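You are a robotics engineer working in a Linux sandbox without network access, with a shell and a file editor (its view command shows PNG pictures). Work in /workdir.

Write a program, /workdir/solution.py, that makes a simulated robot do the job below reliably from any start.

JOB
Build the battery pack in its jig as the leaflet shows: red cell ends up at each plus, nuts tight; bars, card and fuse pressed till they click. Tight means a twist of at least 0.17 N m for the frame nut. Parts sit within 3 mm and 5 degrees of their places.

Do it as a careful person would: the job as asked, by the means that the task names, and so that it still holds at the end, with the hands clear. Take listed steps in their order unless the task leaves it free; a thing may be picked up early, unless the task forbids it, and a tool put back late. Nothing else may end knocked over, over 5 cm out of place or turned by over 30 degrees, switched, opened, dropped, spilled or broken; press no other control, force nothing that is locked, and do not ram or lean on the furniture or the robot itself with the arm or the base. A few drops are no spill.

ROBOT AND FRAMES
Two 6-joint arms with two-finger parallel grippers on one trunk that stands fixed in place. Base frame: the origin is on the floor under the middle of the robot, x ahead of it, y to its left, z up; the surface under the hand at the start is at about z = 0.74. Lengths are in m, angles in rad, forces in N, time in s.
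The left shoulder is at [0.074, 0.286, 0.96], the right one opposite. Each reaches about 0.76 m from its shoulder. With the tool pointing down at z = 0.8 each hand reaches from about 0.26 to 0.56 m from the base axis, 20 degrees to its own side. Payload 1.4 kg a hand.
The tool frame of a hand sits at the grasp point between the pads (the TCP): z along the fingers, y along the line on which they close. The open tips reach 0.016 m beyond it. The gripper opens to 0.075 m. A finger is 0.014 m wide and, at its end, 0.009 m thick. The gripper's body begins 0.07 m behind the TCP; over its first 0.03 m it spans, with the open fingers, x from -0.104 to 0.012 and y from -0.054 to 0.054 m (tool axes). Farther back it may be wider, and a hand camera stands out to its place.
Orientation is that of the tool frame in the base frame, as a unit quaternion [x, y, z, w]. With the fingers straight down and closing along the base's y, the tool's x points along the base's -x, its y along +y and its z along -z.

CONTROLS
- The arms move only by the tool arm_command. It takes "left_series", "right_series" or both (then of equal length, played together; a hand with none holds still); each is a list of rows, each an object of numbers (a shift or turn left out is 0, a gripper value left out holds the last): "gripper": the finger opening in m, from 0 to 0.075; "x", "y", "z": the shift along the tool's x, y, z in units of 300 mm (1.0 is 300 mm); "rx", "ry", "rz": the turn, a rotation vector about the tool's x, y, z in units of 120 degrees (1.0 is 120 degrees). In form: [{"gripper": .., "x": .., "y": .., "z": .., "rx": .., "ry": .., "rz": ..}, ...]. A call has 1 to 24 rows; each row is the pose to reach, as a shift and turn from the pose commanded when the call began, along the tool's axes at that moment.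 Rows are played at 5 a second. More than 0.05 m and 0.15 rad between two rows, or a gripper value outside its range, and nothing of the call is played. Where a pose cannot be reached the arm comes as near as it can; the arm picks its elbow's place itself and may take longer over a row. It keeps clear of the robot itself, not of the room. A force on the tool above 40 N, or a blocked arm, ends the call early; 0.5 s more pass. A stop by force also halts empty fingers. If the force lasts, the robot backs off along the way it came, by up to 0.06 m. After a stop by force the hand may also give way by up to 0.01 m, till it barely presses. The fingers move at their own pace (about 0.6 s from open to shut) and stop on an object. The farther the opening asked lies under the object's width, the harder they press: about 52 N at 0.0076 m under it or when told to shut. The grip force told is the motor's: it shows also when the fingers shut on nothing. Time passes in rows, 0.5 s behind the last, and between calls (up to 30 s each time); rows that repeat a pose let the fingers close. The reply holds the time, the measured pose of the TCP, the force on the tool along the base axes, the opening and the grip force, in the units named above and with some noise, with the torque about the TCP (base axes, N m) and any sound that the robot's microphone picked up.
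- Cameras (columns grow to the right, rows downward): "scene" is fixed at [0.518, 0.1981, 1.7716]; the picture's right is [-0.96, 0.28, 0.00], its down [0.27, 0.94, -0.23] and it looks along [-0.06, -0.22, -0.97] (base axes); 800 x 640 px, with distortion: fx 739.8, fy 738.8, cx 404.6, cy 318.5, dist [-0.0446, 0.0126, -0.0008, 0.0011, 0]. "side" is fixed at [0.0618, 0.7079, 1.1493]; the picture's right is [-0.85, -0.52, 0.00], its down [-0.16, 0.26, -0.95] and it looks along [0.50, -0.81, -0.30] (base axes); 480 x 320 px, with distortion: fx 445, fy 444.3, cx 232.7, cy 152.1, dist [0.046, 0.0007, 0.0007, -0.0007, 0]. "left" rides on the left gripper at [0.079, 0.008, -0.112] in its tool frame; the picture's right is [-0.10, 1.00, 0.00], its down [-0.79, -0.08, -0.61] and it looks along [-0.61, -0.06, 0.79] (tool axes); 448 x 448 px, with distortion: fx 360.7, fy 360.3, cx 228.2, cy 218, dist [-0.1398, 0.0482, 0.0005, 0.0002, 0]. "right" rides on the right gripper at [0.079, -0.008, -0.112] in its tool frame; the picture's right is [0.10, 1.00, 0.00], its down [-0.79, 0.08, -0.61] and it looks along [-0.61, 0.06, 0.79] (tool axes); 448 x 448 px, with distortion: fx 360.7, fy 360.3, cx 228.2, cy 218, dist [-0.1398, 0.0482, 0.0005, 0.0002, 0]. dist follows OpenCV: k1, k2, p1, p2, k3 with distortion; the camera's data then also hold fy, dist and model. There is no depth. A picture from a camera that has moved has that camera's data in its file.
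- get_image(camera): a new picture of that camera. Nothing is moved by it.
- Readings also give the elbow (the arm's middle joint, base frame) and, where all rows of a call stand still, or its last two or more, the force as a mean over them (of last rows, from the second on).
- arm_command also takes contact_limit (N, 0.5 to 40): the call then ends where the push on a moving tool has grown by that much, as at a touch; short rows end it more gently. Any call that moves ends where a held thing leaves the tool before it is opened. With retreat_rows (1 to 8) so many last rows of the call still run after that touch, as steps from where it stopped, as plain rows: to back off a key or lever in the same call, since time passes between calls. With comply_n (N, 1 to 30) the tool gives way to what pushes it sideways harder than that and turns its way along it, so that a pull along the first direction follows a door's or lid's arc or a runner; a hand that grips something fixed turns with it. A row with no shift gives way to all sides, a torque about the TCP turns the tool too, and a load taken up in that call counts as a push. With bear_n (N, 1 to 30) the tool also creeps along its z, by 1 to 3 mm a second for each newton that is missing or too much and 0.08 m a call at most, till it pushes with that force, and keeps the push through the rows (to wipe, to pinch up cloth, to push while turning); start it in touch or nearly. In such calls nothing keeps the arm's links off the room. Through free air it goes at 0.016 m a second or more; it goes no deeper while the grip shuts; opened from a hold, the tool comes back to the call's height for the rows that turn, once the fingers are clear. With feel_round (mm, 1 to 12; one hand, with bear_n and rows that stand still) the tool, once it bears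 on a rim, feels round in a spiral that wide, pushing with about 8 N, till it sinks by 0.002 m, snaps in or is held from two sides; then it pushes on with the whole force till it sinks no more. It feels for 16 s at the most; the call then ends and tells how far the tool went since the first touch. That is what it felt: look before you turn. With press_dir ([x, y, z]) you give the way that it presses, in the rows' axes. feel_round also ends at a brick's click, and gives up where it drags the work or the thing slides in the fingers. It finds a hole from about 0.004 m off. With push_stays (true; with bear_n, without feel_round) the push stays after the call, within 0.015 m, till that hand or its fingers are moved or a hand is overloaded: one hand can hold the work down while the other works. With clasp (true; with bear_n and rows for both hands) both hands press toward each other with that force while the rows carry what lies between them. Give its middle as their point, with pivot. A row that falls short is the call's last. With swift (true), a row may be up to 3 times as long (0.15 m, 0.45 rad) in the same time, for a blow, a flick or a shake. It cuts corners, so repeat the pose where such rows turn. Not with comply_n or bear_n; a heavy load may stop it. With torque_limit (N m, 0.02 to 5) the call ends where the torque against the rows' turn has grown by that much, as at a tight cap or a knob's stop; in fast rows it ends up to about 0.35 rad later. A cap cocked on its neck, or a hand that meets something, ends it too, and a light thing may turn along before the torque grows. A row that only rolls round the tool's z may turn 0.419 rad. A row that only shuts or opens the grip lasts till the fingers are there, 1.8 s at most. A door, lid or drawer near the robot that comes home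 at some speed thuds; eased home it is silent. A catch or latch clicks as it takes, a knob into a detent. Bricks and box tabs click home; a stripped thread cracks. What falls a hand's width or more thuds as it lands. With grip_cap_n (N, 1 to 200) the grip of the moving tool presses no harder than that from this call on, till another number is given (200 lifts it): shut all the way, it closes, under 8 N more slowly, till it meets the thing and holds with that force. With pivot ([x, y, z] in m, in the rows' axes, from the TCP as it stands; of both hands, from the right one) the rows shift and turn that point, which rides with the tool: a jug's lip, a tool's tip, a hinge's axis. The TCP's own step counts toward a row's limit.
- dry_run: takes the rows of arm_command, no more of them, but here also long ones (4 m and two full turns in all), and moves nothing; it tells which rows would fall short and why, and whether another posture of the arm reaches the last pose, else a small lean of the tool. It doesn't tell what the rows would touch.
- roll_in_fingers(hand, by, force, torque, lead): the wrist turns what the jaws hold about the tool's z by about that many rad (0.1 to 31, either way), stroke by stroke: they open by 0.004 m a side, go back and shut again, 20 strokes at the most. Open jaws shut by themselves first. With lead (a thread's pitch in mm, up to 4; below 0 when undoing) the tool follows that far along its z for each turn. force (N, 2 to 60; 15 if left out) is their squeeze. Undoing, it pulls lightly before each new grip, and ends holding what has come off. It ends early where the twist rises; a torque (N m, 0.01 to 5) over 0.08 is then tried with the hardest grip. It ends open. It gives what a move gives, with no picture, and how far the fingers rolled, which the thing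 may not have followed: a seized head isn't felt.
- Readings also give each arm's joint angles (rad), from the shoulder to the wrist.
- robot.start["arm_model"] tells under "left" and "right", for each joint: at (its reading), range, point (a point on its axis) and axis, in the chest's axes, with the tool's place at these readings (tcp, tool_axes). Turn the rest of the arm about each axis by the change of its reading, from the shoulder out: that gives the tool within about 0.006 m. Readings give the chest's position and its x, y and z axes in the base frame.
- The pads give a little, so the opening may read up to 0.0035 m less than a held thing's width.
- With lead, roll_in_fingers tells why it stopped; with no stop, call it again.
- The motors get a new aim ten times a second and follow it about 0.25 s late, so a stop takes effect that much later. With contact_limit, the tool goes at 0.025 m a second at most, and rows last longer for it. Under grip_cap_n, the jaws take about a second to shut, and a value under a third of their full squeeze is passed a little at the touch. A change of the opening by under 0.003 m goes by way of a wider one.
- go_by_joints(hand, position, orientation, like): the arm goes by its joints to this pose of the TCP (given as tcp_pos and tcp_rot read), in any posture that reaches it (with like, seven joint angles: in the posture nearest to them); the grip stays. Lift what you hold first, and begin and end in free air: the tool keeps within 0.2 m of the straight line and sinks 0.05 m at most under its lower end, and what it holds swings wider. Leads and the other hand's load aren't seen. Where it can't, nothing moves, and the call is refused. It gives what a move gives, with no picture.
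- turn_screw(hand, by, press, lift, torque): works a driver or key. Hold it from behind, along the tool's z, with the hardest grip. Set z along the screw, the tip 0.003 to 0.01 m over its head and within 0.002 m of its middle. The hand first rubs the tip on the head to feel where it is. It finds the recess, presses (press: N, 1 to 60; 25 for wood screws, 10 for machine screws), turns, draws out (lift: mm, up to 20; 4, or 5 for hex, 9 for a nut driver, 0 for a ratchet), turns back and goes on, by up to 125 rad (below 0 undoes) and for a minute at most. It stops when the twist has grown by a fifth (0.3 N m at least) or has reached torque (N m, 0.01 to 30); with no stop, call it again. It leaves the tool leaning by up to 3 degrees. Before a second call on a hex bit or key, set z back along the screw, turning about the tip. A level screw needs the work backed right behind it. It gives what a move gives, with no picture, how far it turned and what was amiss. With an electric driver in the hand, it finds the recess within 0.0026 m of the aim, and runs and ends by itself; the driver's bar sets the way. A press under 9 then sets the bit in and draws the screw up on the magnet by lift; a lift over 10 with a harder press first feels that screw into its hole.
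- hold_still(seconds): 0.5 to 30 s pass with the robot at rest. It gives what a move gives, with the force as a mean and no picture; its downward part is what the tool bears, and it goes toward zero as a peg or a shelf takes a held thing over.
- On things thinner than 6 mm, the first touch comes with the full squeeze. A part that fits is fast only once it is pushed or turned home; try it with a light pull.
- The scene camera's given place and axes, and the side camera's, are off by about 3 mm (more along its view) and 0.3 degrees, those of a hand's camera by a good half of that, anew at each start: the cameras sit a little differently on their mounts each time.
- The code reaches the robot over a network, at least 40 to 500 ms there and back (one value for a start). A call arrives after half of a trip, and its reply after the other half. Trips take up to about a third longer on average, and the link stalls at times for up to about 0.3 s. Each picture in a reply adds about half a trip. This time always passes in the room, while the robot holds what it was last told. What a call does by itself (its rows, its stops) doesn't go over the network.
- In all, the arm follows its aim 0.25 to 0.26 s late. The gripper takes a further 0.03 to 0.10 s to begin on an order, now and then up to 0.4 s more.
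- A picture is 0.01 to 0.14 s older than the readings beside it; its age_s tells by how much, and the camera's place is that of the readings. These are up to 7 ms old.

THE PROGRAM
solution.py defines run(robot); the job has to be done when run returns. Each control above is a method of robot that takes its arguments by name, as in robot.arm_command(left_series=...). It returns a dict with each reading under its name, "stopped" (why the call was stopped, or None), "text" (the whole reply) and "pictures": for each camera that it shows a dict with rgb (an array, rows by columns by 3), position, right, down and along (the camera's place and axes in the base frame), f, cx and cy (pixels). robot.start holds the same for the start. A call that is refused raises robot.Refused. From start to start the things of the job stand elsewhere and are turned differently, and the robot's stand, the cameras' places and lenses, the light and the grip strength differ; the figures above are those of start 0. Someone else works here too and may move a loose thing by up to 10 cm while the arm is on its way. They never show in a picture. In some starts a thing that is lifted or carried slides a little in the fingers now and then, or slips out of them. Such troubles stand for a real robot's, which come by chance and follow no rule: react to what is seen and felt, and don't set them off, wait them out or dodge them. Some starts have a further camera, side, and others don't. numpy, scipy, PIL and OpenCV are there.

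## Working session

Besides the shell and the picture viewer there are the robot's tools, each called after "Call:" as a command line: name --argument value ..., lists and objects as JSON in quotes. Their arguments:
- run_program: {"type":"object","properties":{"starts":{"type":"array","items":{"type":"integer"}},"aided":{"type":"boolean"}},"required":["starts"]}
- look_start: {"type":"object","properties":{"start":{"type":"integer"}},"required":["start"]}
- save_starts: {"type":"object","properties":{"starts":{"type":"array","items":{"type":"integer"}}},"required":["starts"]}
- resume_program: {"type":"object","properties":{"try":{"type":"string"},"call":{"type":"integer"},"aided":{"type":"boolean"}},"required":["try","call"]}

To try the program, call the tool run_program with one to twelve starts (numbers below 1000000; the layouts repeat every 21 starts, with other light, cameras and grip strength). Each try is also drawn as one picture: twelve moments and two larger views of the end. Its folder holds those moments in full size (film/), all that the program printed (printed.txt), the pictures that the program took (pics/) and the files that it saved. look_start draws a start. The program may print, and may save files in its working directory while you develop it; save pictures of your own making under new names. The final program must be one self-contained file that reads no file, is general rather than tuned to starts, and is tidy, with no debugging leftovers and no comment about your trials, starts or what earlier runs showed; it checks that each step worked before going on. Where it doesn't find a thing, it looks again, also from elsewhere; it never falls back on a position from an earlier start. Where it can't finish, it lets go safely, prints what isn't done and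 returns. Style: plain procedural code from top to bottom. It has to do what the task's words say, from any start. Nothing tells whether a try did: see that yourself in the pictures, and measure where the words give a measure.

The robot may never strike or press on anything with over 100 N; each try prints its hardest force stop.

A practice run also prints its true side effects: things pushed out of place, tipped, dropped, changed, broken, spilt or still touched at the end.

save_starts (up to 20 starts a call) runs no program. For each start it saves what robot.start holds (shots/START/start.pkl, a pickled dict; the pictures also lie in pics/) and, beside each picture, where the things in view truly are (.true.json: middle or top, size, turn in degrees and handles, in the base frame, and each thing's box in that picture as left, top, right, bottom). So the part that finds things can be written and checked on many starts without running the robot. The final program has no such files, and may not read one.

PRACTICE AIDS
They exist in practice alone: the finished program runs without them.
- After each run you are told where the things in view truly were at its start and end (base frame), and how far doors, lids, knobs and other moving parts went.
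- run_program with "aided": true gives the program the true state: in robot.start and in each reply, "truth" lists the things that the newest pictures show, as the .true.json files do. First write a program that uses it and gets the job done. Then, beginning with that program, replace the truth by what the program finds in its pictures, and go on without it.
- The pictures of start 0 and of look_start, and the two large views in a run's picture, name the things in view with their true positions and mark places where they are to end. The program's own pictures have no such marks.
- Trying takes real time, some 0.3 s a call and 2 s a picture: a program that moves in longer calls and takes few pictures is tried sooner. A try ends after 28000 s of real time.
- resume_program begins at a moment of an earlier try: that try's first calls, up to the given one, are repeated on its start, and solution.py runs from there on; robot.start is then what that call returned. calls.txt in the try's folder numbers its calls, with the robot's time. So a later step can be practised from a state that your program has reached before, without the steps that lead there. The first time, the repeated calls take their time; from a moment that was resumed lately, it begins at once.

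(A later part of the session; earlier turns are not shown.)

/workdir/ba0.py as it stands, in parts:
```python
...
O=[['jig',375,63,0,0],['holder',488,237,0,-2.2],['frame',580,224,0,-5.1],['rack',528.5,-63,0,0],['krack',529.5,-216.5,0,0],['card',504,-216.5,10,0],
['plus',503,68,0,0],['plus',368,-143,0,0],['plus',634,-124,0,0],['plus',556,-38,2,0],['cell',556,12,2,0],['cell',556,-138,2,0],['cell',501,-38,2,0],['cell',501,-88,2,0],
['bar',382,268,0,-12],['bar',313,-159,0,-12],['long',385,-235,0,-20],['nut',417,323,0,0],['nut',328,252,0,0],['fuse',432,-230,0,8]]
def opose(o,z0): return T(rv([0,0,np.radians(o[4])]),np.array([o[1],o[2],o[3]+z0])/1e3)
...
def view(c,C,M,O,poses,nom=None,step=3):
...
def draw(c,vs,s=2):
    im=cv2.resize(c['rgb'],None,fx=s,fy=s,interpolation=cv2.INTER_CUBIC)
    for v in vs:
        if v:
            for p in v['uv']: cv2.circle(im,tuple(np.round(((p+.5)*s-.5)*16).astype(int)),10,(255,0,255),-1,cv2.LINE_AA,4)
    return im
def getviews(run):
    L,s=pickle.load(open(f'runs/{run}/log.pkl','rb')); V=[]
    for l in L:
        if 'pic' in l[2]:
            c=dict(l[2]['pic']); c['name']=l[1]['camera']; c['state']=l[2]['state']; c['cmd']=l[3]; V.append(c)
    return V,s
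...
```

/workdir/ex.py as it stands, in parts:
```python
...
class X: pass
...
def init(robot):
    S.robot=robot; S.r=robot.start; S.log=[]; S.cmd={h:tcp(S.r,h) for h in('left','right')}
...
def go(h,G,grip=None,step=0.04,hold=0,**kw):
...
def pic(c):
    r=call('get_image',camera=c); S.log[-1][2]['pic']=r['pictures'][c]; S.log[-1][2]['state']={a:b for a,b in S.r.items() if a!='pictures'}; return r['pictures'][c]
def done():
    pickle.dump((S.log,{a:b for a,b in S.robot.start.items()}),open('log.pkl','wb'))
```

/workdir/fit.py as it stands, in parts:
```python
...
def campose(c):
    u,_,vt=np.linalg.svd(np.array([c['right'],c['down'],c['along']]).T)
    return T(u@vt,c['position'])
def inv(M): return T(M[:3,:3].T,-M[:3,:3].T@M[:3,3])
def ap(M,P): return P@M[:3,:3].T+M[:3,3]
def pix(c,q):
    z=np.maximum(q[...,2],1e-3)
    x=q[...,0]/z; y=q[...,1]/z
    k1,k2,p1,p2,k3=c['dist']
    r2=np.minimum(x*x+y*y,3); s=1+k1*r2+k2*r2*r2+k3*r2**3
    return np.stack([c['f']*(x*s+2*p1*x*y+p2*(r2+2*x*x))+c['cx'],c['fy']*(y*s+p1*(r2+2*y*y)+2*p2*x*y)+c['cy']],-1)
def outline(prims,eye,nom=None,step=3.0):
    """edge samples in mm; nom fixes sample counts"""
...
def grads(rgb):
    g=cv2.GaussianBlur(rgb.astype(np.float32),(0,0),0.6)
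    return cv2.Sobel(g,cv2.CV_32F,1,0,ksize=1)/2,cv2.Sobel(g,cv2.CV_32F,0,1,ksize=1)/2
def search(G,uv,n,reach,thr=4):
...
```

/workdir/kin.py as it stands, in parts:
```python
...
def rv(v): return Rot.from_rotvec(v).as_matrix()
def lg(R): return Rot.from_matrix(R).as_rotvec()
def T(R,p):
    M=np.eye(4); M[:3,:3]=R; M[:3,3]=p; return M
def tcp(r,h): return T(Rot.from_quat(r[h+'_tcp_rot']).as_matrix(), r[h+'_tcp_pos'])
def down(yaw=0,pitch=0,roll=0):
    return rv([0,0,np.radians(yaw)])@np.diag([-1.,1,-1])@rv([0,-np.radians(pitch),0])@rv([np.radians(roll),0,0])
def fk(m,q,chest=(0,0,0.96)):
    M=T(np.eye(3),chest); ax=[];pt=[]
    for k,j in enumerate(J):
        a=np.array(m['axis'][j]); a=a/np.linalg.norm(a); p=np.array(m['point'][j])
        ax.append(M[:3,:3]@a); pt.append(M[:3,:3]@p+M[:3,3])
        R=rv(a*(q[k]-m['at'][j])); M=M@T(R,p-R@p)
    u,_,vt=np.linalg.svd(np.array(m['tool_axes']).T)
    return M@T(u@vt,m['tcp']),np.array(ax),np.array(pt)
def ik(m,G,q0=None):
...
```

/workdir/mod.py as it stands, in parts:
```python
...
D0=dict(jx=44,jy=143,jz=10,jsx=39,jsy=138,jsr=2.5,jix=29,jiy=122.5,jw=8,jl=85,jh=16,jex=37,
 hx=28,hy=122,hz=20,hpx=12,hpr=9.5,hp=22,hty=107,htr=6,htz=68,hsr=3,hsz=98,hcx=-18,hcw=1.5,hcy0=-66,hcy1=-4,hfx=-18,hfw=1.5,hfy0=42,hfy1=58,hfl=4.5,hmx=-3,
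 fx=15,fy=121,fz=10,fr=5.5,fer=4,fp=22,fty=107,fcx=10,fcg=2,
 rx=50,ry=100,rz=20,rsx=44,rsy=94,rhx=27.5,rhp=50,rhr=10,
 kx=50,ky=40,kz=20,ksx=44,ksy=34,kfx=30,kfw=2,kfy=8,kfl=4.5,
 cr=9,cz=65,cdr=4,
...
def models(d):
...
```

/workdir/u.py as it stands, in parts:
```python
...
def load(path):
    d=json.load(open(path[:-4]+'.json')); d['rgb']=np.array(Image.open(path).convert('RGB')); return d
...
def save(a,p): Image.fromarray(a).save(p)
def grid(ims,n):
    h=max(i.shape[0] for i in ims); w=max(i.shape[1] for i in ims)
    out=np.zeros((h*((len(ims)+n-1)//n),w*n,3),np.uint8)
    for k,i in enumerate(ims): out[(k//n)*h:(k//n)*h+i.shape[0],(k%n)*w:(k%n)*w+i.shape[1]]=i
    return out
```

View /workdir/v/a.png

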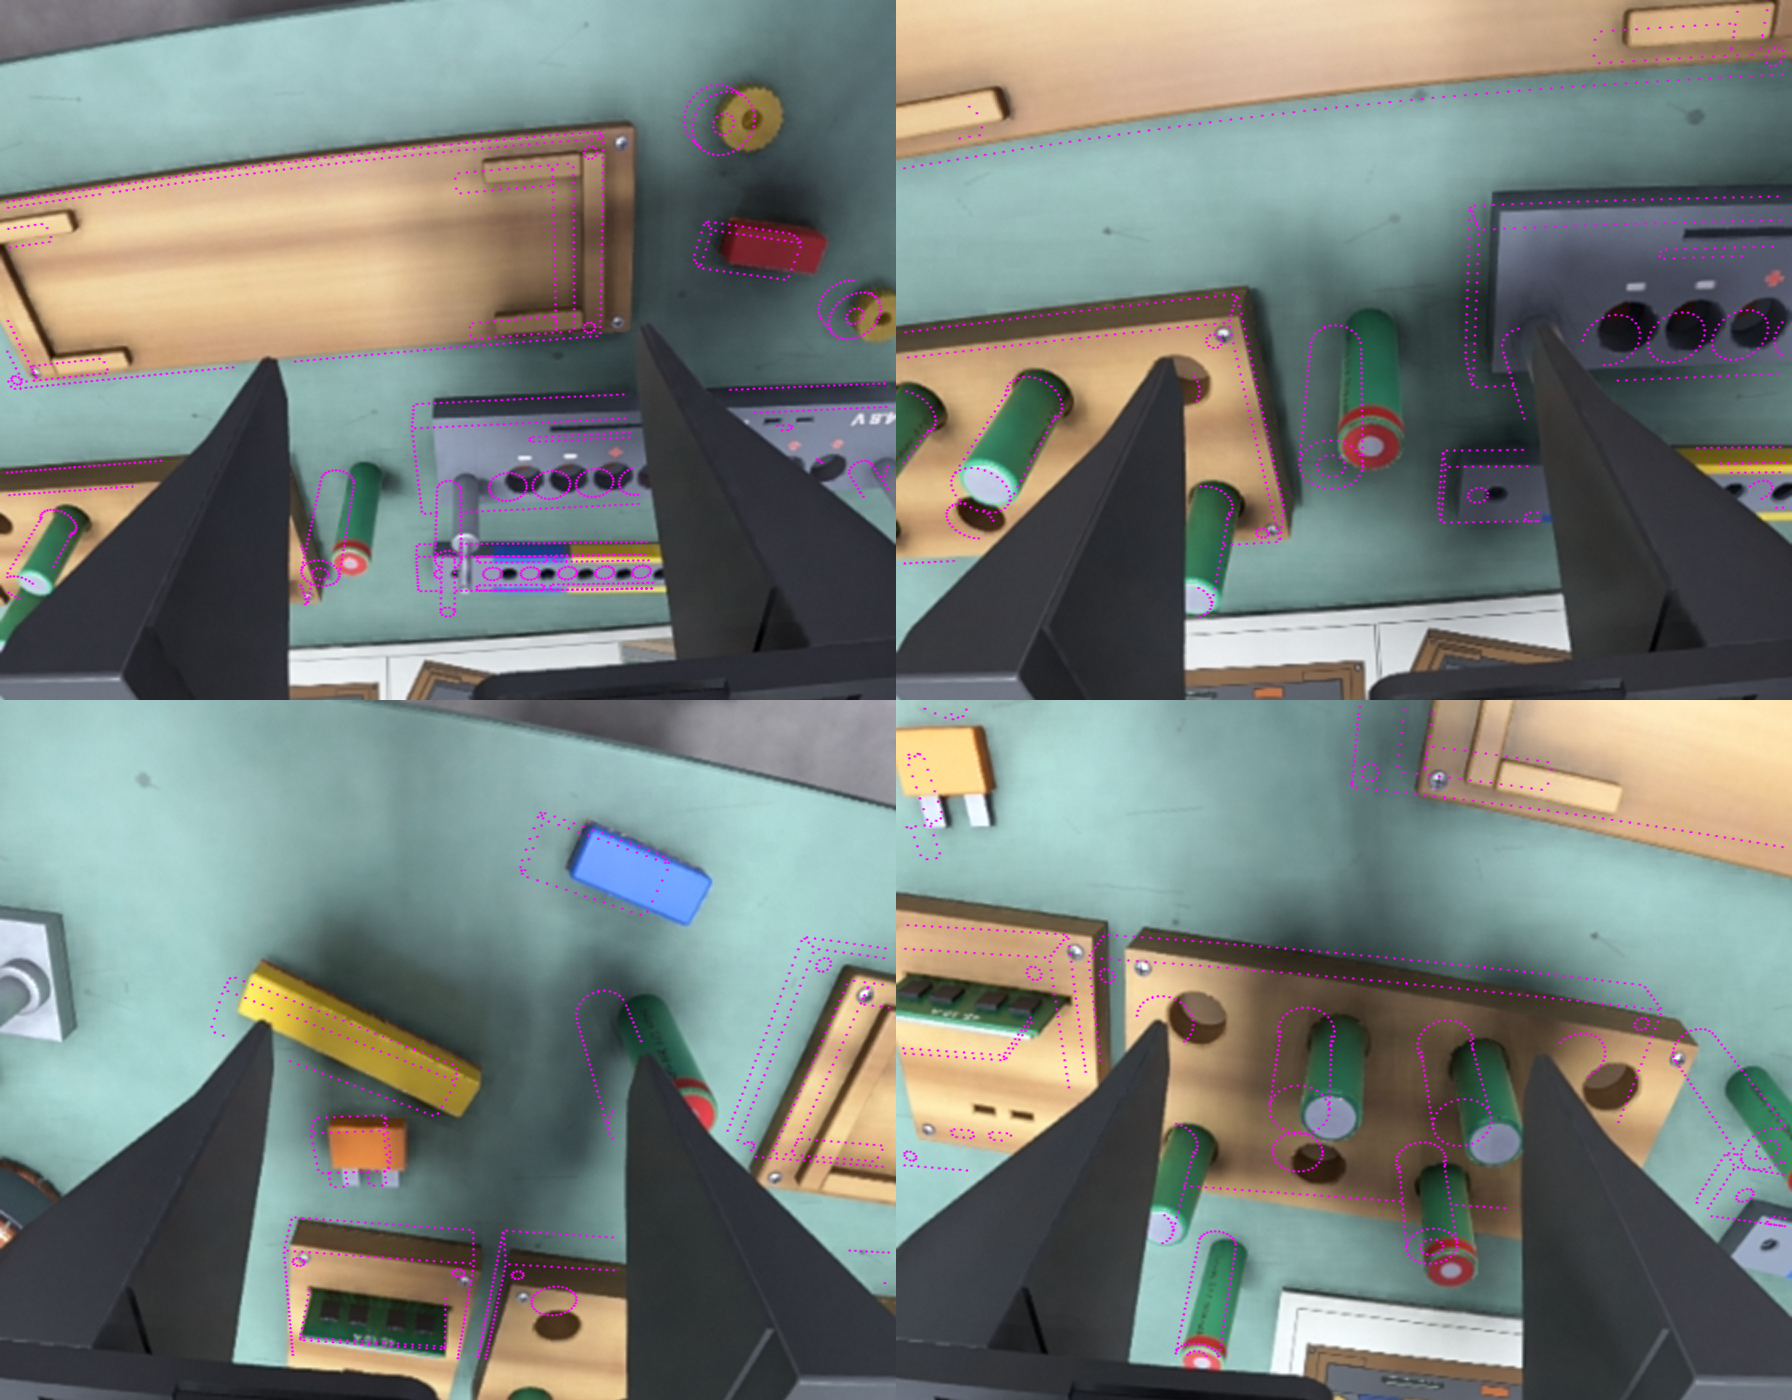

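```bash
cd /workdir; cat > ba1.py <<'EOF'
from ba0 import *
import sys
def omaps(G,blur):
    out=[]
    for k in range(8):
        a=k*np.pi/8; m=np.linalg.norm(G[0]*np.cos(a)+G[1]*np.sin(a),axis=2); o=np.linalg.norm(-G[0]*np.sin(a)+G[1]*np.cos(a),axis=2)
        m=np.maximum(m-0.7*o,0); m=m/(m+12)
        out.append(cv2.GaussianBlur(m,(0,0),blur)-cv2.GaussianBlur(m,(0,0),blur*4))
    return np.array(out)
def coarse(c,C,vs,rng=6):
    vs=[v for v in vs if v]
    W=np.vstack([v['W'] for v in vs]); n=np.vstack([v['n'] for v in vs])
    s=np.random.default_rng(0).permutation(len(W))[:500]; W=W[s]; n=n[s]
    om=omaps(c['G'],2.0)*(cv2.dilate(c['mask'],np.ones((1,1)))==0); b=np.round(np.arctan2(n[:,1],n[:,0])/np.pi*8).astype(int)%8
    q=ap(inv(C),W); best=(-1e9,)
    g=np.radians(np.arange(-rng,rng+.01,.5))
    for rz in np.radians(np.arange(-4,4.1,1)):
        w=np.array([(a,bb,rz) for a in g for bb in g]); R=Rot.from_rotvec(w).as_matrix()
        uv=np.clip(np.round(pix(c,q[None]@R)).astype(int),0,447)
        sc=om[b[None],uv[...,1],uv[...,0]].sum(1); i=sc.argmax()
        if sc[i]>best[0]: best=(sc[i],w[i])
    return C@T(rv(best[1]),[0,0,0])
def jaccam(c,q,n):
    A=np.stack([((pix(c,q+e*1e-5)-pix(c,q))*n).sum(1)/1e-5 for e in np.eye(3)],1)
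    return A
def refine(c,C,C0,M,O,poses,reaches):
    for reach in reaches:
        vs=[v for v in view(c,C,M,O,poses) if v]
        W=np.vstack([v['W'] for v in vs]); n=np.vstack([v['n'] for v in vs]); uv=np.vstack([v['uv'] for v in vs])
        d,ok=search(c['G'],uv,n,reach); q=ap(inv(C),W); A=jaccam(c,q,n); Jm=np.c_[-A,np.cross(A,q)]
        x=np.zeros(6); e=np.r_[(inv(C0)@C)[:3,3],lg((inv(C0)@C)[:3,:3])]; pr=1/np.array([.01]*3+[.1]*3)**2*20
        for it in range(6):
            w=ok/(1+((d-Jm@x)/(reach/3))**2)
            x=np.linalg.solve(Jm.T@(Jm*w[:,None])+np.diag(pr),Jm.T@(w*d)-pr*e)
        C=C@T(rv(x[3:]),x[:3])
    return C,np.mean(ok&(np.abs(d)<1)),len(d)
def bundle(V,O,D,z0,free,reach,sig,fixobj=()):
    M=models(D); poses=[opose(o,z0) for o in O]; Mn=models(D0)
    nv,no,nd=len(V),len(O),len(free); N=6*nv+4*no+nd+1
    blocks=[]; dM=[models({**D,k:D[k]+0.01}) for k in free]
    for i,c in enumerate(V):
        C=c['C']; vs=view(c,C,M,O,poses,Mn)
        for k,v in enumerate(vs):
            if not v: continue
            d,ok=search(c['G'],v['uv'],v['n'],reach); q=ap(inv(C),v['W']); A=jaccam(c,q,v['n']); Aw=A@C[:3,:3].T
            cols=list(range(6*i,6*i+6))+list(range(6*nv+4*k,6*nv+4*k+4))+[N-1]
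            Jm=[-A,np.cross(A,q),Aw/1e3,np.radians(np.cross(v['W']-poses[k][:3,3],Aw)[:,2:]),Aw[:,2:]/1e3]
            eye=ap(inv(poses[k]),C[:3,3])*1e3; kind=O[k][0]; P0=outline(M[kind],eye,Mn[kind])[0][v['idx']]
            for j,m2 in enumerate(dM):
                if m2[kind]!=M[kind]:
                    dP=(outline(m2[kind],eye,Mn[kind])[0][v['idx']]-P0)/0.01/1e3@poses[k][:3,:3].T
                    Jm.append((dP*Aw).sum(1)[:,None]); cols.append(6*nv+4*no+j)
            blocks.append((np.array(cols),np.hstack(Jm),d,ok*np.minimum(v['L']/2,1)))
    x=np.zeros(N)
    for it in range(5):
        H=np.zeros((N,N)); g=np.zeros(N)
        for cols,Jm,d,ok in blocks:
            w=ok/(1+((d-Jm@x[cols])/sig)**2)**1.5
            H[np.ix_(cols,cols)]+=Jm.T@(Jm*w[:,None]); g[cols]+=Jm.T@(w*d)
        for i,c in enumerate(V):
            E=inv(campose(c))@c['C']; e=np.r_[E[:3,3],lg(E[:3,:3])]
            pr=1/np.array([.02]*3+[.1]*3)**2 if c['name'] not in('scene','side') else 1/np.array([.0003]*3+[.0005]*3)**2
            s=slice(6*i,6*i+6); H[s,s]+=np.diag(pr); g[s]-=pr*e
        for k,o in enumerate(O):
            s=6*nv+4*k; H[s,s]+=.01; H[s+1,s+1]+=.01; H[s+2,s+2]+=1e6 if o[3]==0 else .1; H[s+3,s+3]+=.1 if o[0] not in('cell','plus','nut') else 1e6
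        for j in range(nd+1): H[-1-j,-1-j]+=.3
        x=np.linalg.solve(H,g)
    for i,c in enumerate(V): c['C']=c['C']@T(rv(x[6*i+3:6*i+6]),x[6*i:6*i+3])
    for k,o in enumerate(O):
        for j in range(4):
            if j!=2 or o[3]!=0: o[1+j]+=x[6*nv+4*k+j]
    for j,k in enumerate(free): D[k]+=x[6*nv+4*no+j]
    r=np.concatenate([(d-Jm@x[cols])[ok>0] for cols,Jm,d,ok in blocks])
    print('reach',reach,'med',np.median(np.abs(r)).round(3),'z0',round(z0+x[-1],2),flush=True)
    return z0+x[-1]
if __name__=='__main__':
    V=getviews('004_start2')[0]+getviews('005_start2')[0]
    M=models(D0); poses=[opose(o,740) for o in O]; keep=[]
    for i,c in enumerate(V):
        c['G']=grads(c['rgb']); C0=campose(c)
        if c['name']=='scene':
            c['C']=C0
            if i<30: keep.append(c)
            continue
        c['mask']=np.load(f"v/mask_{c['name']}.npy")
        vs=view(c,C0,M,O,poses)
        if sum(len(v['idx']) for v in vs if v)<250: continue
        C=coarse(c,C0,vs); C,f,n=refine(c,C,C0,M,O,poses,[8,6,4,3,3]); c['C']=C; c['i']=i
        print(i,c['name'],round(f,2),n,((C[:3,3]-C0[:3,3])*1e3).round(1),np.degrees(lg(C[:3,:3]@C0[:3,:3].T)).round(1),flush=True)
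        if f>0.2: keep.append(c)
    D=dict(D0); z0=740
    free=[k for k in D if k not in('hmx','dz','bz0')]
    for reach in(8,7,6,5,4,4,3,3): z0=bundle(keep,O,D,z0,free,reach,reach/3)
    print({k:round(float(v),2) for k,v in D.items()})
    for c in keep: del c['G']
    pickle.dump((keep,O,D,z0),open('v/ba.pkl','wb'))
    M=models(D); poses=[opose(o,z0) for o in O]; K={c.get('i'):c for c in keep}
    save(grid([draw(K[i],view(K[i],K[i]['C'],M,O,poses))[:700] for i in(3,26,14,15)],2),'v/a.png')
EOF
time python3 ba1.py
```

```text
0 left 0.55 1740 [  3.9 -14.4   1.8] [0.3 0.4 0.4]
1 left 0.5 907 [  3.8 -12.1   0.3] [0.3 0.1 0.6]
2 left 0.46 999 [ 6.  -1.9  3. ] [-0.6  0.6 -0.3]
3 left 0.49 1055 [12.8 -3.7  3.7] [-0.5  2.2 -0.2]
4 left 0.55 968 [ 4.9 -1.5 -0.6] [-0.4  0.2 -0.7]
5 left 0.51 826 [10.3 -1.   0.3] [-0.1  1.6 -0.3]
6 left 0.75 780 [ 7.8 -1.5 -3.9] [-0.7  1.  -0.3]
7 left 0.52 1143 [ 0.8 -0.2 -3.4] [-1.9 -1.1 -0.1]
8 left 0.37 1407 [4.9 1.8 4.2] [-2.7  0.3  0.2]
9 left 0.86 447 [ 5.7 -2.2 -5.4] [-1.  -0.  -0.5]
10 left 0.46 526 [ 0.9 -2.7  1.4] [-1.9 -0.5  0.3]
11 right 0.64 1167 [10.1  1.7  1.3] [-4.1  2.1  3.1]
12 right 0.57 722 [10.4 -0.6  1.8] [-4.1  2.   3.3]
13 right 0.61 884 [ 8.7 -0.6  1.8] [-3.7  1.8  3.4]
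14 right 0.69 751 [ 5.1 -1.   1.4] [-3.4  1.4  3.4]
15 right 0.62 1109 [ 9.2 -4.4  0.3] [-3.8  2.1  3.3]
16 right 0.61 1209 [ 7.5 -5.3 -0.8] [-3.8  0.5  3.1]
17 right 0.65 884 [11.2 -9.3 -4.2] [-3.2  0.5  3.7]
18 right 0.7 1061 [13.7  2.8  2.5] [-3.5  1.9  3.4]
19 right 0.64 676 [ 2.4  0.  -3.7] [-3.4  2.1  3.6]
20 right 0.28 573 [4.6 8.5 2.2] [-3.8  1.3  0.1]
21 right 0.64 525 [10.  -2.4  2.2] [-3.6  2.   3.2]
23 left 0.53 1569 [  3.6 -14.4   2.1] [0.4 0.3 0.5]
24 left 0.6 1486 [ 4.2  1.3 -3.9] [-1.   0.3 -0.9]
25 left 0.52 1105 [9.  0.2 6.5] [-0.6  2.8 -1. ]
26 left 0.44 1148 [ 6.8 -3.8  5.3] [-0.8  1.6 -0.5]
27 left 0.67 656 [ 2.4 -5.9 -3.5] [-0.3  0.4  0.1]
28 left 0.66 491 [ 3.4  1.1 -4.5] [-1.4  0.  -0.6]
29 left 0.76 619 [ 3.7  0.8 -5.1] [-1.5  0.4 -0.4]
30 left 0.59 1193 [ 5.3 -5.1  2.4] [-1.   0.5 -0.4]
31 left 0.49 1365 [ 0.5 -5.6 -2.9] [-0.3 -1.3 -0.5]
32 left 0.45 954 [-0.7 -3.7 -0.9] [-0.9 -1.2 -0.3]
33 left 0.54 1531 [ 2.8 -5.1 -3.8] [-0.2 -1.1 -0.6]
34 left 0.51 1885 [-1.1  1.8  5.4] [-0.2 -0.4 -0.4]
35 left 0.72 1206 [ 4.3 -2.  -7.5] [-1.5 -0.2 -0.3]
36 left 0.66 816 [ 3.7 -6.1  0.8] [0.3 0.4 0.5]
38 right 0.71 228 [-2.4  1.3  1.9] [-4.7  1.8  0.4]
40 right 0.65 319 [-0.1 -2.5  3.5] [-3.5  2.3  1.3]
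41 right 0.64 433 [10.4  6.2  2.4] [-2.4  1.7  2.8]
42 right 0.56 2084 [10.   2.5  0. ] [-0.8  0.1  3.3]
43 right 0.6 706 [ 6.4 -2.7  0.8] [-4.5  2.3  2.2]
44 right 0.63 579 [ 3.9 -3.3 -0.3] [-4.8  2.   1.8]
45 right 0.73 469 [ 8.2 -1.9 -0.6] [-2.7  1.3  3.3]
46 right 0.51 981 [10.4 -0.1  0.7] [-3.9  1.9  2.2]
47 right 0.47 1343 [ 7.5 -3.5  0.1] [-5.1  2.5  1.2]
48 right 0.65 717 [ 6.7 -3.3  0.9] [-5.   2.8  2.1]
reach 8 med 0.554 z0 741.94
reach 7 med 0.423 z0 744.48
reach 6 med 0.346 z0 747.4
reach 5 med 0.315 z0 749.75
reach 4 med 0.298 z0 751.37
reach 4 med 0.292 z0 752.21
reach 3 med 0.274 z0 752.52
reach 3 med 0.272 z0 752.86
{'jx': 43.84, 'jy': 142.25, 'jz': 10.65, 'jsx': 38.48, 'jsy': 137.18, 'jsr': 1.82, 'jix': 29.1, 'jiy': 121.67, 'jw': 7.84, 'jl': 84.29, 'jh': 17.47, 'jex': 36.88, 'hx': 27.74, 'hy': 120.39, 'hz': 17.03, 'hpx': 12.47, 'hpr': 9.39, 'hp': 22.07, 'hty': 106.51, 'htr': 6.35, 'htz': 59.41, 'hsr': 2.84, 'hsz': 94.87, 'hcx': -17.68, 'hcw': -0.0, 'hcy0': -65.03, 'hcy1': -4.03, 'hfx': -19.09, 'hfw': 1.36, 'hfy0': 41.52, 'hfy1': 57.17, 'hfl': 4.33, 'hmx': -3.0, 'fx': 15.02, 'fy': 119.89, 'fz': 12.05, 'fr': 4.73, 'fer': 3.43, 'fp': 22.04, 'fty': 106.13, 'fcx': 10.68, 'fcg': 1.81, 'rx': 49.29, 'ry': 98.57, 'rz': 21.28, 'rsx': 43.39, 'rsy': 92.9, 'rhx': 27.17, 'rhp': 49.31, 'rhr': 10.39, 'kx': 49.24, 'ky': 39.44, 'kz': 16.33, 'ksx': 43.69, 'ksy': 33.59, 'kfx': 29.02, 'kfw': 1.89, 'kfy': 7.8, 'kfl': 4.71, 'cr': 8.8, 'cz': 62.97, 'cdr': 3.12, 'bx': 7.8, 'by': 19.41, 'bY': 41.73, 'bz0': 6.0, 'bz1': 15.46, 'nr': 11.35, 'nz': 14.98, 'nh': 3.75, 'ux': 9.61, 'uy': 14.05, 'uz': 7.83, 'ubl': 10.78, 'uby': 7.9, 'ubw': 3.34, 'ubz': 4.58, 'dx': 0.01, 'dy': 29.53, 'dz': 36.0}
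real	1m24.778s
user	1m17.245s
sys	0m2.121s
```

View /workdir/v/a.png

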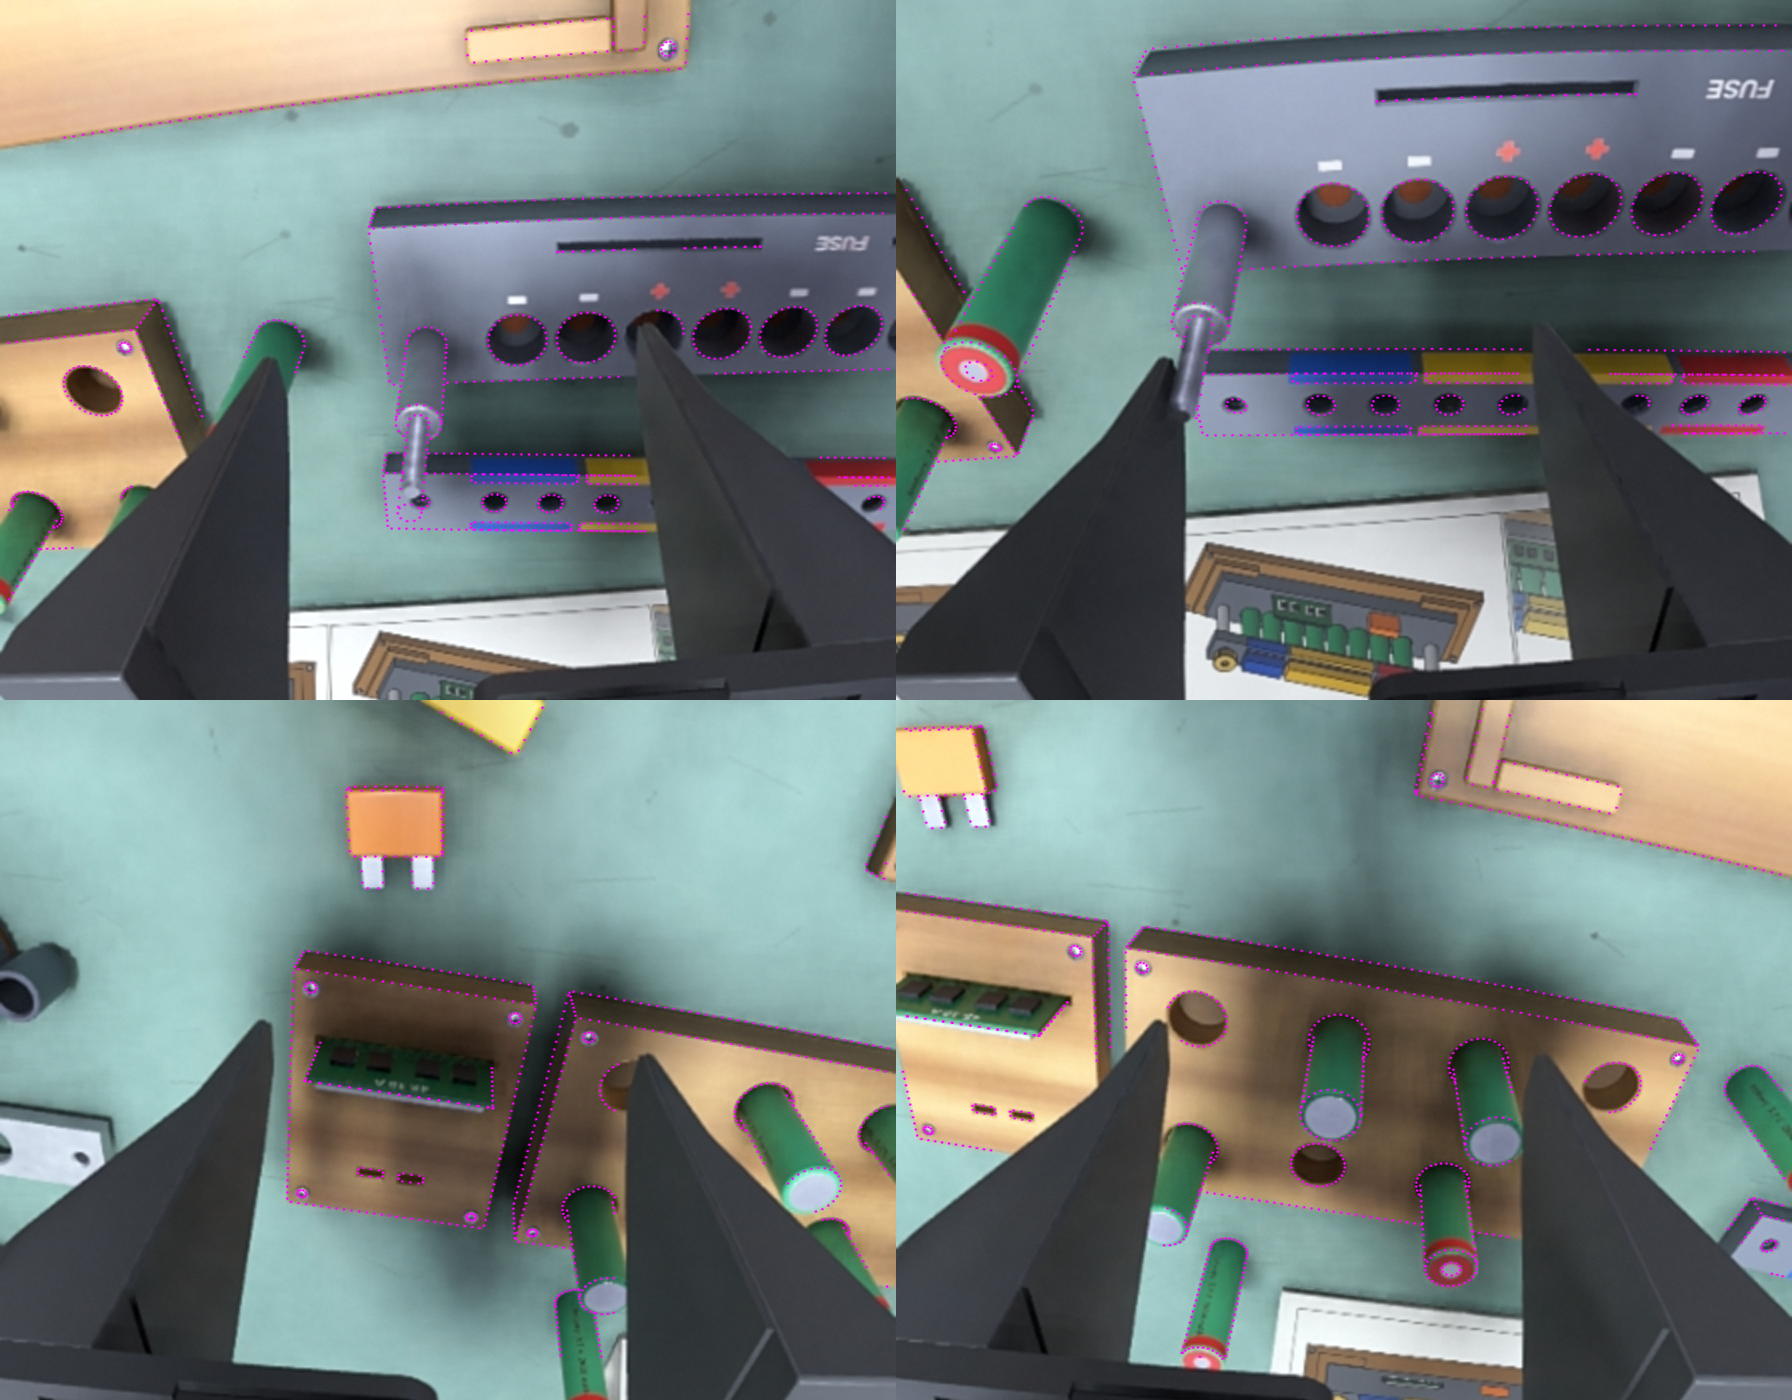

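```bash
cd /workdir; cat > ba2.py <<'EOF'
from ba1 import *
V,O,D,z0=pickle.load(open('v/ba.pkl','rb'))
for c in V: c['G']=grads(c['rgb'])
D.update(hp=22,fp=22,rhp=50,hcx=-19,hcw=1.5,hsz=85,dx=0.8,dz=38,ry=100,rx=50,rsx=44,rsy=94,kx=50,ky=40)
free=[k for k in D if k not in('hmx','dz','bz0','hp','fp','rhp','dx')]
for reach in(6,5,4,4,3,3,2.5,2.5,2,2,2): z0=bundle(V,O,D,z0,free,reach,reach/4)
print({k:round(float(v),2) for k,v in D.items()})
for o in O: print(o[0],np.round(o[1:],1))
for c in V: del c['G']
pickle.dump((V,O,D,z0),open('v/ba2.pkl','wb'))
EOF
python3 ba2.py; cat > k1.py <<'EOF'
from ba0 import *
np.set_printoptions(linewidth=200,suppress=True)
V,O,D,z0=pickle.load(open('v/ba2.pkl','rb'))
m=pickle.load(open('shots/2/start.pkl','rb'))['arm_model']
for h in('left','right'):
  for c in V:
    if c['name']!=h: continue
    r=c['state']; Tr=tcp(r,h); X=inv(Tr)@campose(c); Tt=c['C']@inv(X)
    q=np.array(r[h+'_joint angles'])[J]; F=fk(m[h],q)[0]
    qr,_=ik(m[h],Tr,q); qt,_=ik(m[h],Tt,q)
    print(c['i'],h[0],'fk',((F[:3,3]-Tr[:3,3])*1e3).round(1),'err',((Tt[:3,3]-Tr[:3,3])*1e3).round(1),np.degrees(lg(Tt[:3,:3]@Tr[:3,:3].T)).round(1),'q',q.round(2),'dq',np.degrees(qt-qr).round(1))
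  print(X.round(4))
EOF
python3 k1.py
```

```text
reach 6 med 0.303 z0 748.24
reach 5 med 0.296 z0 747.55
reach 4 med 0.286 z0 747.4
reach 4 med 0.285 z0 747.32
reach 3 med 0.271 z0 747.33
reach 3 med 0.269 z0 747.22
reach 2.5 med 0.261 z0 747.1
reach 2.5 med 0.256 z0 747.2
reach 2 med 0.249 z0 747.13
reach 2 med 0.247 z0 747.07
reach 2 med 0.247 z0 747.01
{'jx': 44.29, 'jy': 143.26, 'jz': 10.49, 'jsx': 38.51, 'jsy': 137.72, 'jsr': 1.35, 'jix': 29.28, 'jiy': 122.53, 'jw': 7.87, 'jl': 84.85, 'jh': 17.34, 'jex': 37.16, 'hx': 27.8, 'hy': 120.49, 'hz': 17.39, 'hpx': 12.44, 'hpr': 9.4, 'hp': 22.0, 'hty': 106.51, 'htr': 6.34, 'htz': 59.96, 'hsr': 2.86, 'hsz': 86.75, 'hcx': -19.23, 'hcw': 1.47, 'hcy0': -64.94, 'hcy1': -3.73, 'hfx': -19.16, 'hfw': 1.38, 'hfy0': 41.53, 'hfy1': 57.35, 'hfl': 4.3, 'hmx': -3.0, 'fx': 15.12, 'fy': 120.22, 'fz': 12.15, 'fr': 4.81, 'fer': 3.57, 'fp': 22.0, 'fty': 106.48, 'fcx': 10.73, 'fcg': 1.81, 'rx': 49.68, 'ry': 99.37, 'rz': 21.45, 'rsx': 44.72, 'rsy': 93.44, 'rhx': 27.26, 'rhp': 50.0, 'rhr': 10.61, 'kx': 49.62, 'ky': 39.67, 'kz': 16.46, 'ksx': 44.62, 'ksy': 33.7, 'kfx': 29.15, 'kfw': 1.88, 'kfy': 7.84, 'kfl': 4.78, 'cr': 8.87, 'cz': 62.84, 'cdr': 3.0, 'bx': 7.84, 'by': 19.54, 'bY': 41.98, 'bz0': 6.0, 'bz1': 15.51, 'nr': 11.44, 'nz': 15.09, 'nh': 3.79, 'ux': 9.71, 'uy': 14.15, 'uz': 7.81, 'ubl': 10.82, 'uby': 7.95, 'ubw': 3.36, 'ubz': 4.58, 'dx': 0.8, 'dy': 29.64, 'dz': 38.0}
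jig [3.75e+02 6.38e+01 0.00e+00 2.00e-01]
holder [487.  234.8   0.   -2.2]
frame [580.1 222.1   0.   -5.3]
rack [ 5.289e+02 -6.470e+01  0.000e+00  2.000e-01]
krack [ 5.293e+02 -2.165e+02  0.000e+00  1.000e-01]
card [ 5.065e+02 -2.166e+02  3.800e+00  1.000e-01]
plus [500.4  73.6   0.   -0. ]
plus [ 366.2 -146.5    0.     0. ]
plus [ 632.5 -123.5    0.    -0. ]
plus [556.  -39.8   4.5   0. ]
cell [556.1   9.8   4.8   0. ]
cell [ 556.3 -139.2    4.6    0. ]
cell [501.6 -40.    4.7   0. ]
cell [501.7 -89.7   4.7   0. ]
bar [382.6 266.5   0.  -10.4]
bar [ 314.2 -159.1    0.   -11.4]
long [ 385.2 -235.2    0.   -19.5]
nut [418.8 320.3   0.   -0. ]
nut [329.3 249.5   0.   -0. ]
fuse [ 432.1 -229.8    0.     8.5]
0 l fk [ 0.  -0.2  0.3] err [ 3.9 -7.1  4.2] [-1.2  0.  -0.3] q [0.45 0.32 1.69 1.13 1.57 0.45] dq [ 0.3  0.8 -2.1  0.8 -1.1  0. ]
1 l fk [ 0.3 -0.3  0.4] err [ 4.1 -6.8  5. ] [-1.1 -0.1 -0.2] q [0.44 0.41 1.86 0.87 1.57 0.45] dq [ 0.3  0.4 -1.8  0.9 -0.9  0.1]
2 l fk [ 0.4 -0.   0.3] err [ 4.7 -5.2  4.9] [-1.3 -0.2 -0.1] q [0.37 0.64 1.52 0.98 1.57 0.38] dq [-0.   0.4 -1.9  0.8 -1.1 -0.1]
3 l fk [-0.1 -0.1 -0.5] err [ 4.2 -5.7  4.8] [-1.3 -0.2 -0.2] q [0.33 0.82 1.19 1.13 1.57 0.34] dq [ 0.1  0.6 -2.2  1.  -1.1 -0.1]
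4 l fk [-0.4  0.1 -0.4] err [ 4.3 -4.9  5.1] [-1.2  0.1 -0.3] q [0.47 0.96 0.94 1.24 1.57 0.47] dq [-0.1  1.4 -3.8  2.  -1.1 -0.4]
5 l fk [ 0.2 -0.2  0.2] err [ 5.  -3.3  3.8] [-0.8  0.3  0.1] q [ 0.53  0.99  0.96  1.2   1.57 -0.16] dq [-0.3  1.6 -4.   2.2 -0.8 -0.2]
6 l fk [-0.   0.4  0.3] err [ 5.  -4.6  2. ] [-0.8  0.2 -0.3] q [ 0.66  0.9   1.06  1.19  1.57 -0.03] dq [-0.2  1.6 -3.4  1.5 -0.8 -0.5]
7 l fk [-0.1 -0.2 -0.2] err [ 4.1 -5.   3. ] [-1.   0.2  0. ] q [ 0.46  0.71  1.38  1.05  1.57 -1.1 ] dq [-0.   0.8 -2.3  1.2 -1.  -0. ]
8 l fk [ 0.2 -0.3 -0.1] err [ 3.3 -6.1  5.2] [-1.3  0.  -0.3] q [0.28 0.73 1.35 1.07 1.57 1.05] dq [ 0.2  0.6 -2.   1.1 -1.3 -0.1]
9 l fk [ 0.3 -0.1 -0.1] err [ 4.9 -4.2  4.6] [-0.7  0.3 -0.1] q [0.67 0.64 1.63 0.88 1.57 0.68] dq [-0.2  0.7 -2.3  1.4 -0.7 -0.4]
10 l fk [-0.   0.3 -0.2] err [ 4.4 -6.8  5.8] [-1.3 -0.3 -0. ] q [0.24 0.42 2.07 0.66 1.58 0.25] dq [ 0.4 -0.2 -1.4  1.  -1.2  0.3]
23 l fk [ 0.4 -0.1  0.2] err [ 3.9 -7.   4.6] [-1.2 -0.1 -0.3] q [0.44 0.34 1.74 1.06 1.57 0.45] dq [ 0.3  0.6 -1.9  0.7 -1.   0. ]
24 l fk [-0.3 -0.2 -0.2] err [ 3.1 -4.2  4.4] [-0.7  0.3 -0.7] q [0.5  0.4  1.84 0.51 1.77 0.46] dq [-0.   0.4 -1.7  1.1 -0.9 -0.4]
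25 l fk [-0.1 -0.6 -0.1] err [ 2.4 -4.7  5.2] [-0.6  0.3 -0.8] q [0.46 0.53 1.77 0.37 1.79 0.41] dq [ 0.1  0.2 -1.8  1.5 -0.9 -0.3]
26 l fk [ 0.4 -0.3  0.5] err [ 2.7 -7.7  4. ] [-0.6 -0.5  0.2] q [0.29 0.8  1.29 0.88 1.62 0.29] dq [ 0.7  0.2 -1.4  0.5 -0.2  0.9]
27 l fk [-0.  -0.3 -0.2] err [ 0.7 -7.5  5.3] [-0.2 -0.  -0. ] q [0.27 0.8  1.33 0.61 1.68 0.25] dq [ 0.8  0.2 -1.6  1.4  0.1  0.8]
28 l fk [ 0.3 -0.1  0.6] err [ 2.4 -4.5  5.2] [-0.9 -0.2 -0.5] q [0.34 1.25 0.43 1.21 1.66 0.32] dq [ 0.1  3.6 -7.5  4.3 -0.8 -0.2]
29 l fk [ 0.4 -0.1  0.7] err [ 1.8 -3.6  4.1] [-1.5 -0.4 -0.6] q [0.19 1.04 0.89 0.96 1.62 0.19] dq [-0.1 -0.3 -0.3 -0.1 -1.5 -0.4]
30 l fk [-0.2  0.  -0.4] err [ 3.  -9.3  4.1] [-1.3 -0.5 -0.3] q [0.18 0.84 1.2  1.1  1.58 0.18] dq [ 0.7  0.1 -1.3  0.4 -1.2  0.4]
31 l fk [-0.4 -0.1 -0.3] err [ 3.3 -9.   4.6] [-0.8 -0.4 -0.2] q [ 0.21  0.38  2.    0.44  1.47 -0.3 ] dq [ 0.9  0.  -1.1  0.5 -0.4  0.9]
32 l fk [-0.5  0.3 -0.3] err [ 5.  -5.9  5.3] [-1.7 -0.3 -1. ] q [0.25 0.42 2.13 0.42 1.61 0.24] dq [-0.  -0.3 -1.2  0.6 -1.8 -0.7]
33 l fk [ 0.2  0.3 -0.2] err [ 3.6 -6.3  5.7] [-0.6 -0.1 -0.8] q [ 0.36  0.12  2.7  -0.24  1.77  0.29] dq [ 0.6 -0.8 -1.3  1.7 -0.6  0.1]
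34 l fk [-0.5  0.3 -0.1] err [ 4.7 -7.9  6.6] [-1.  -0.9 -0.5] q [ 0.17  0.13  2.5   0.15  1.18 -0.81] dq [ 1.  -0.7 -0.8  0.2 -0.6  0.8]
35 l fk [-0.2  0.2 -0.5] err [ 3.9 -5.7  5.2] [-0.9 -0.4 -0.3] q [ 0.46  0.42  1.76  0.76  1.18 -1.07] dq [ 0.2  0.3 -1.5  0.5 -0.6  0. ]
36 l fk [0.4 0.  0.1] err [ 5.2 -4.1  4.2] [-0.8  0.1 -0.2] q [ 0.61  0.45  1.88  0.64  1.55 -0.09] dq [-0.3  0.5 -1.8  0.9 -0.8 -0.4]
[[-0.0974 -0.7881 -0.6078  0.0795]
 [ 0.9952 -0.0767 -0.0601  0.0075]
 [ 0.0008 -0.6108  0.7918 -0.1131]
 [ 0.      0.      0.      1.    ]]
11 r fk [-0.  -0.1  0.3] err [ 8.6 -8.2  4.6] [-2.5  2.8  3.5] q [0.31 0.24 1.78 1.12 1.57 0.31] dq [-0.5  4.3 -6.   5.   1.7 -4. ]
12 r fk [0.3 0.2 0.1] err [ 8.5 -7.9  4.7] [-2.5  2.6  3.5] q [0.31 0.33 1.95 0.86 1.57 0.31] dq [-0.4  3.7 -5.8  5.3  1.7 -3.9]
13 r fk [-0.2 -0.3  0.3] err [ 7.6 -6.2  4.3] [-2.3  2.8  3.6] q [0.26 0.55 1.59 1.   1.57 0.26] dq [-0.1  4.2 -7.1  6.2  1.6 -3.6]
14 r fk [ 0.1 -0.1  0.3] err [ 6.4 -5.5  3.9] [-2.1  2.9  3.6] q [0.23 0.75 1.27 1.12 1.57 0.23] dq [ 0.   5.  -9.   7.3  1.5 -3.5]
15 r fk [ 0.4 -0.   0.3] err [  6.4 -10.8   3. ] [-2.9  2.3  3.6] q [0.47 0.96 0.86 1.32 1.57 0.47] dq [ -0.6   7.3 -14.1  10.1   1.6  -4.2]
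16 r fk [-0.1 -0.4 -0.4] err [  7.6 -11.8   3. ] [-3.1  2.1  3.2] q [ 0.53  0.98  0.83  1.34  1.57 -0.16] dq [ -0.8   6.5 -12.3   9.1   1.8  -3.9]
17 r fk [ 0.3 -0.1  0.3] err [  9.  -12.3   2.9] [-3.6  1.9  3.6] q [ 0.67  0.9   0.98  1.27  1.57 -0.03] dq [-0.9  5.2 -9.4  7.9  1.9 -4.4]
18 r fk [-0.2  0.1 -0.2] err [ 6.8 -6.4  2.4] [-2.3  2.5  3.3] q [ 0.35  0.63  1.49  1.03  1.57 -1.21] dq [-0.5  3.3 -5.5  5.4  1.4 -3.7]
19 r fk [-0.1 -0.1 -0.5] err [ 4.8 -5.8  2.3] [-2.   3.2  3.6] q [0.16 0.67 1.41 1.07 1.57 0.94] dq [-0.   4.7 -8.3  7.   1.5 -3.6]
20 r fk [-0.  -0.2  0.2] err [5.4 4.8 9.2] [-6.2  2.2  0.6] q [0.67 0.62 1.65 0.87 1.57 0.68] dq [  1.5   5.8 -11.5  11.3   3.4   1. ]
21 r fk [-0.4 -0.3 -0.1] err [ 8.4 -8.1  4.6] [-2.3  2.8  3.5] q [0.25 0.33 2.01 0.8  1.57 0.26] dq [-0.4  3.6 -5.7  5.3  1.7 -3.9]
38 r fk [ 0.1 -0.3  0.2] err [ 8.2 -0.1 -3.6] [-2.2  3.4  2.3] q [-0.13  0.14  2.68 -0.28  1.5  -0.1 ] dq [ 1.4  3.1 -4.9  5.1  1.7 -2.1]
40 r fk [-0.1  0.1  0. ] err [ 5.9 -2.1 -2.3] [-2.5  3.6  2.2] q [-0.06  0.38  2.    0.25  1.54 -0.06] dq [ 0.7  3.5 -5.8  5.8  1.7 -2.5]
41 r fk [-0.1  0.  -0. ] err [ 6.2 -0.5  1.8] [-1.   3.1  3.4] q [ 0.06  0.61  1.54  0.98  1.57 -1.51] dq [ 0.3  3.6 -6.1  5.6  0.9 -3.1]
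42 r fk [ 0.1 -0.1  0.1] err [6.8 4.4 1.4] [-0.7  2.1  3.4] q [-0.18  0.55  1.64  1.04  1.14 -1.77] dq [ 1.3  3.5 -5.9  5.3  1.3 -2.1]
43 r fk [-0.1  0.4 -0.1] err [ 7.7 -6.4 -0.4] [-3.   3.2  2.6] q [ 0.16 -0.08  2.46  0.32  1.63  0.14] dq [-0.3  4.4 -4.8  3.9  1.1 -3.6]
44 r fk [-0.2  0.1  0. ] err [ 8.7 -7.1 -1.3] [-3.1  3.   2.3] q [ 0.2  -0.13  2.74  0.05  1.66  0.17] dq [-0.8  4.5 -4.6  3.3  0.8 -3.9]
45 r fk [ 0.7 -0.   0.3] err [ 9.1 -5.7  4.6] [-1.8  2.8  3.7] q [0.14 0.16 2.11 0.9  1.57 0.14] dq [ 0.1  4.  -5.4  4.3  1.6 -3.5]
46 r fk [0.1 0.3 0.4] err [  9.7 -10.5   3.8] [-3.1  2.1  3.4] q [0.47 0.56 1.58 1.01 1.56 0.46] dq [-0.8  3.9 -6.6  6.   2.  -4.1]
47 r fk [ 0.  -0.3 -0. ] err [  9.6 -12.8  -1.1] [-4.6  2.3  2.6] q [0.6  0.2  2.14 0.39 1.83 0.54] dq [-1.7  3.1 -4.3  4.3  0.7 -5.1]
48 r fk [ 0.3  0.1 -0.2] err [ 6.3 -7.7 -1.5] [-3.7  3.1  2.4] q [0.3  0.42 1.72 0.51 1.71 0.27] dq [-0.4  3.8 -6.2  5.9  1.1 -3.7]
[[ 0.0975 -0.7868 -0.6095  0.0783]
 [ 0.9952  0.0761  0.0609 -0.0084]
 [-0.0016 -0.6126  0.7904 -0.1119]
 [ 0.      0.      0.      1.    ]]
```

```bash
cd /workdir; cat > e3.py <<'EOF'
def run(robot):
    init(robot); h='left'; t0=time.time()
    G=T(down(0),[.38,.15,.87])
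    go(h,G)
    for i in range(3): go(h,G,hold=4)
    for ax in range(3):
        for d in [1,2,3,4,6,8,7,6,5,4,2,0]:
            H=G.copy(); H[ax,3]+=d/1e3; go(h,H)
    for i in range(8): go(h,T(down(0),[.38,.15,.87-0.005*(i+1)]))
    go(h,G)
    print('real',time.time()-t0)
    for g in(0.075,0.06,0.045,0.03,0.015,0.0):
        go(h,G,grip=g,hold=3); pic(h)
    print('real',time.time()-t0)
    done()
EOF
cat kin.py ex.py e3.py > solution.py
```

```text
(no output)
```

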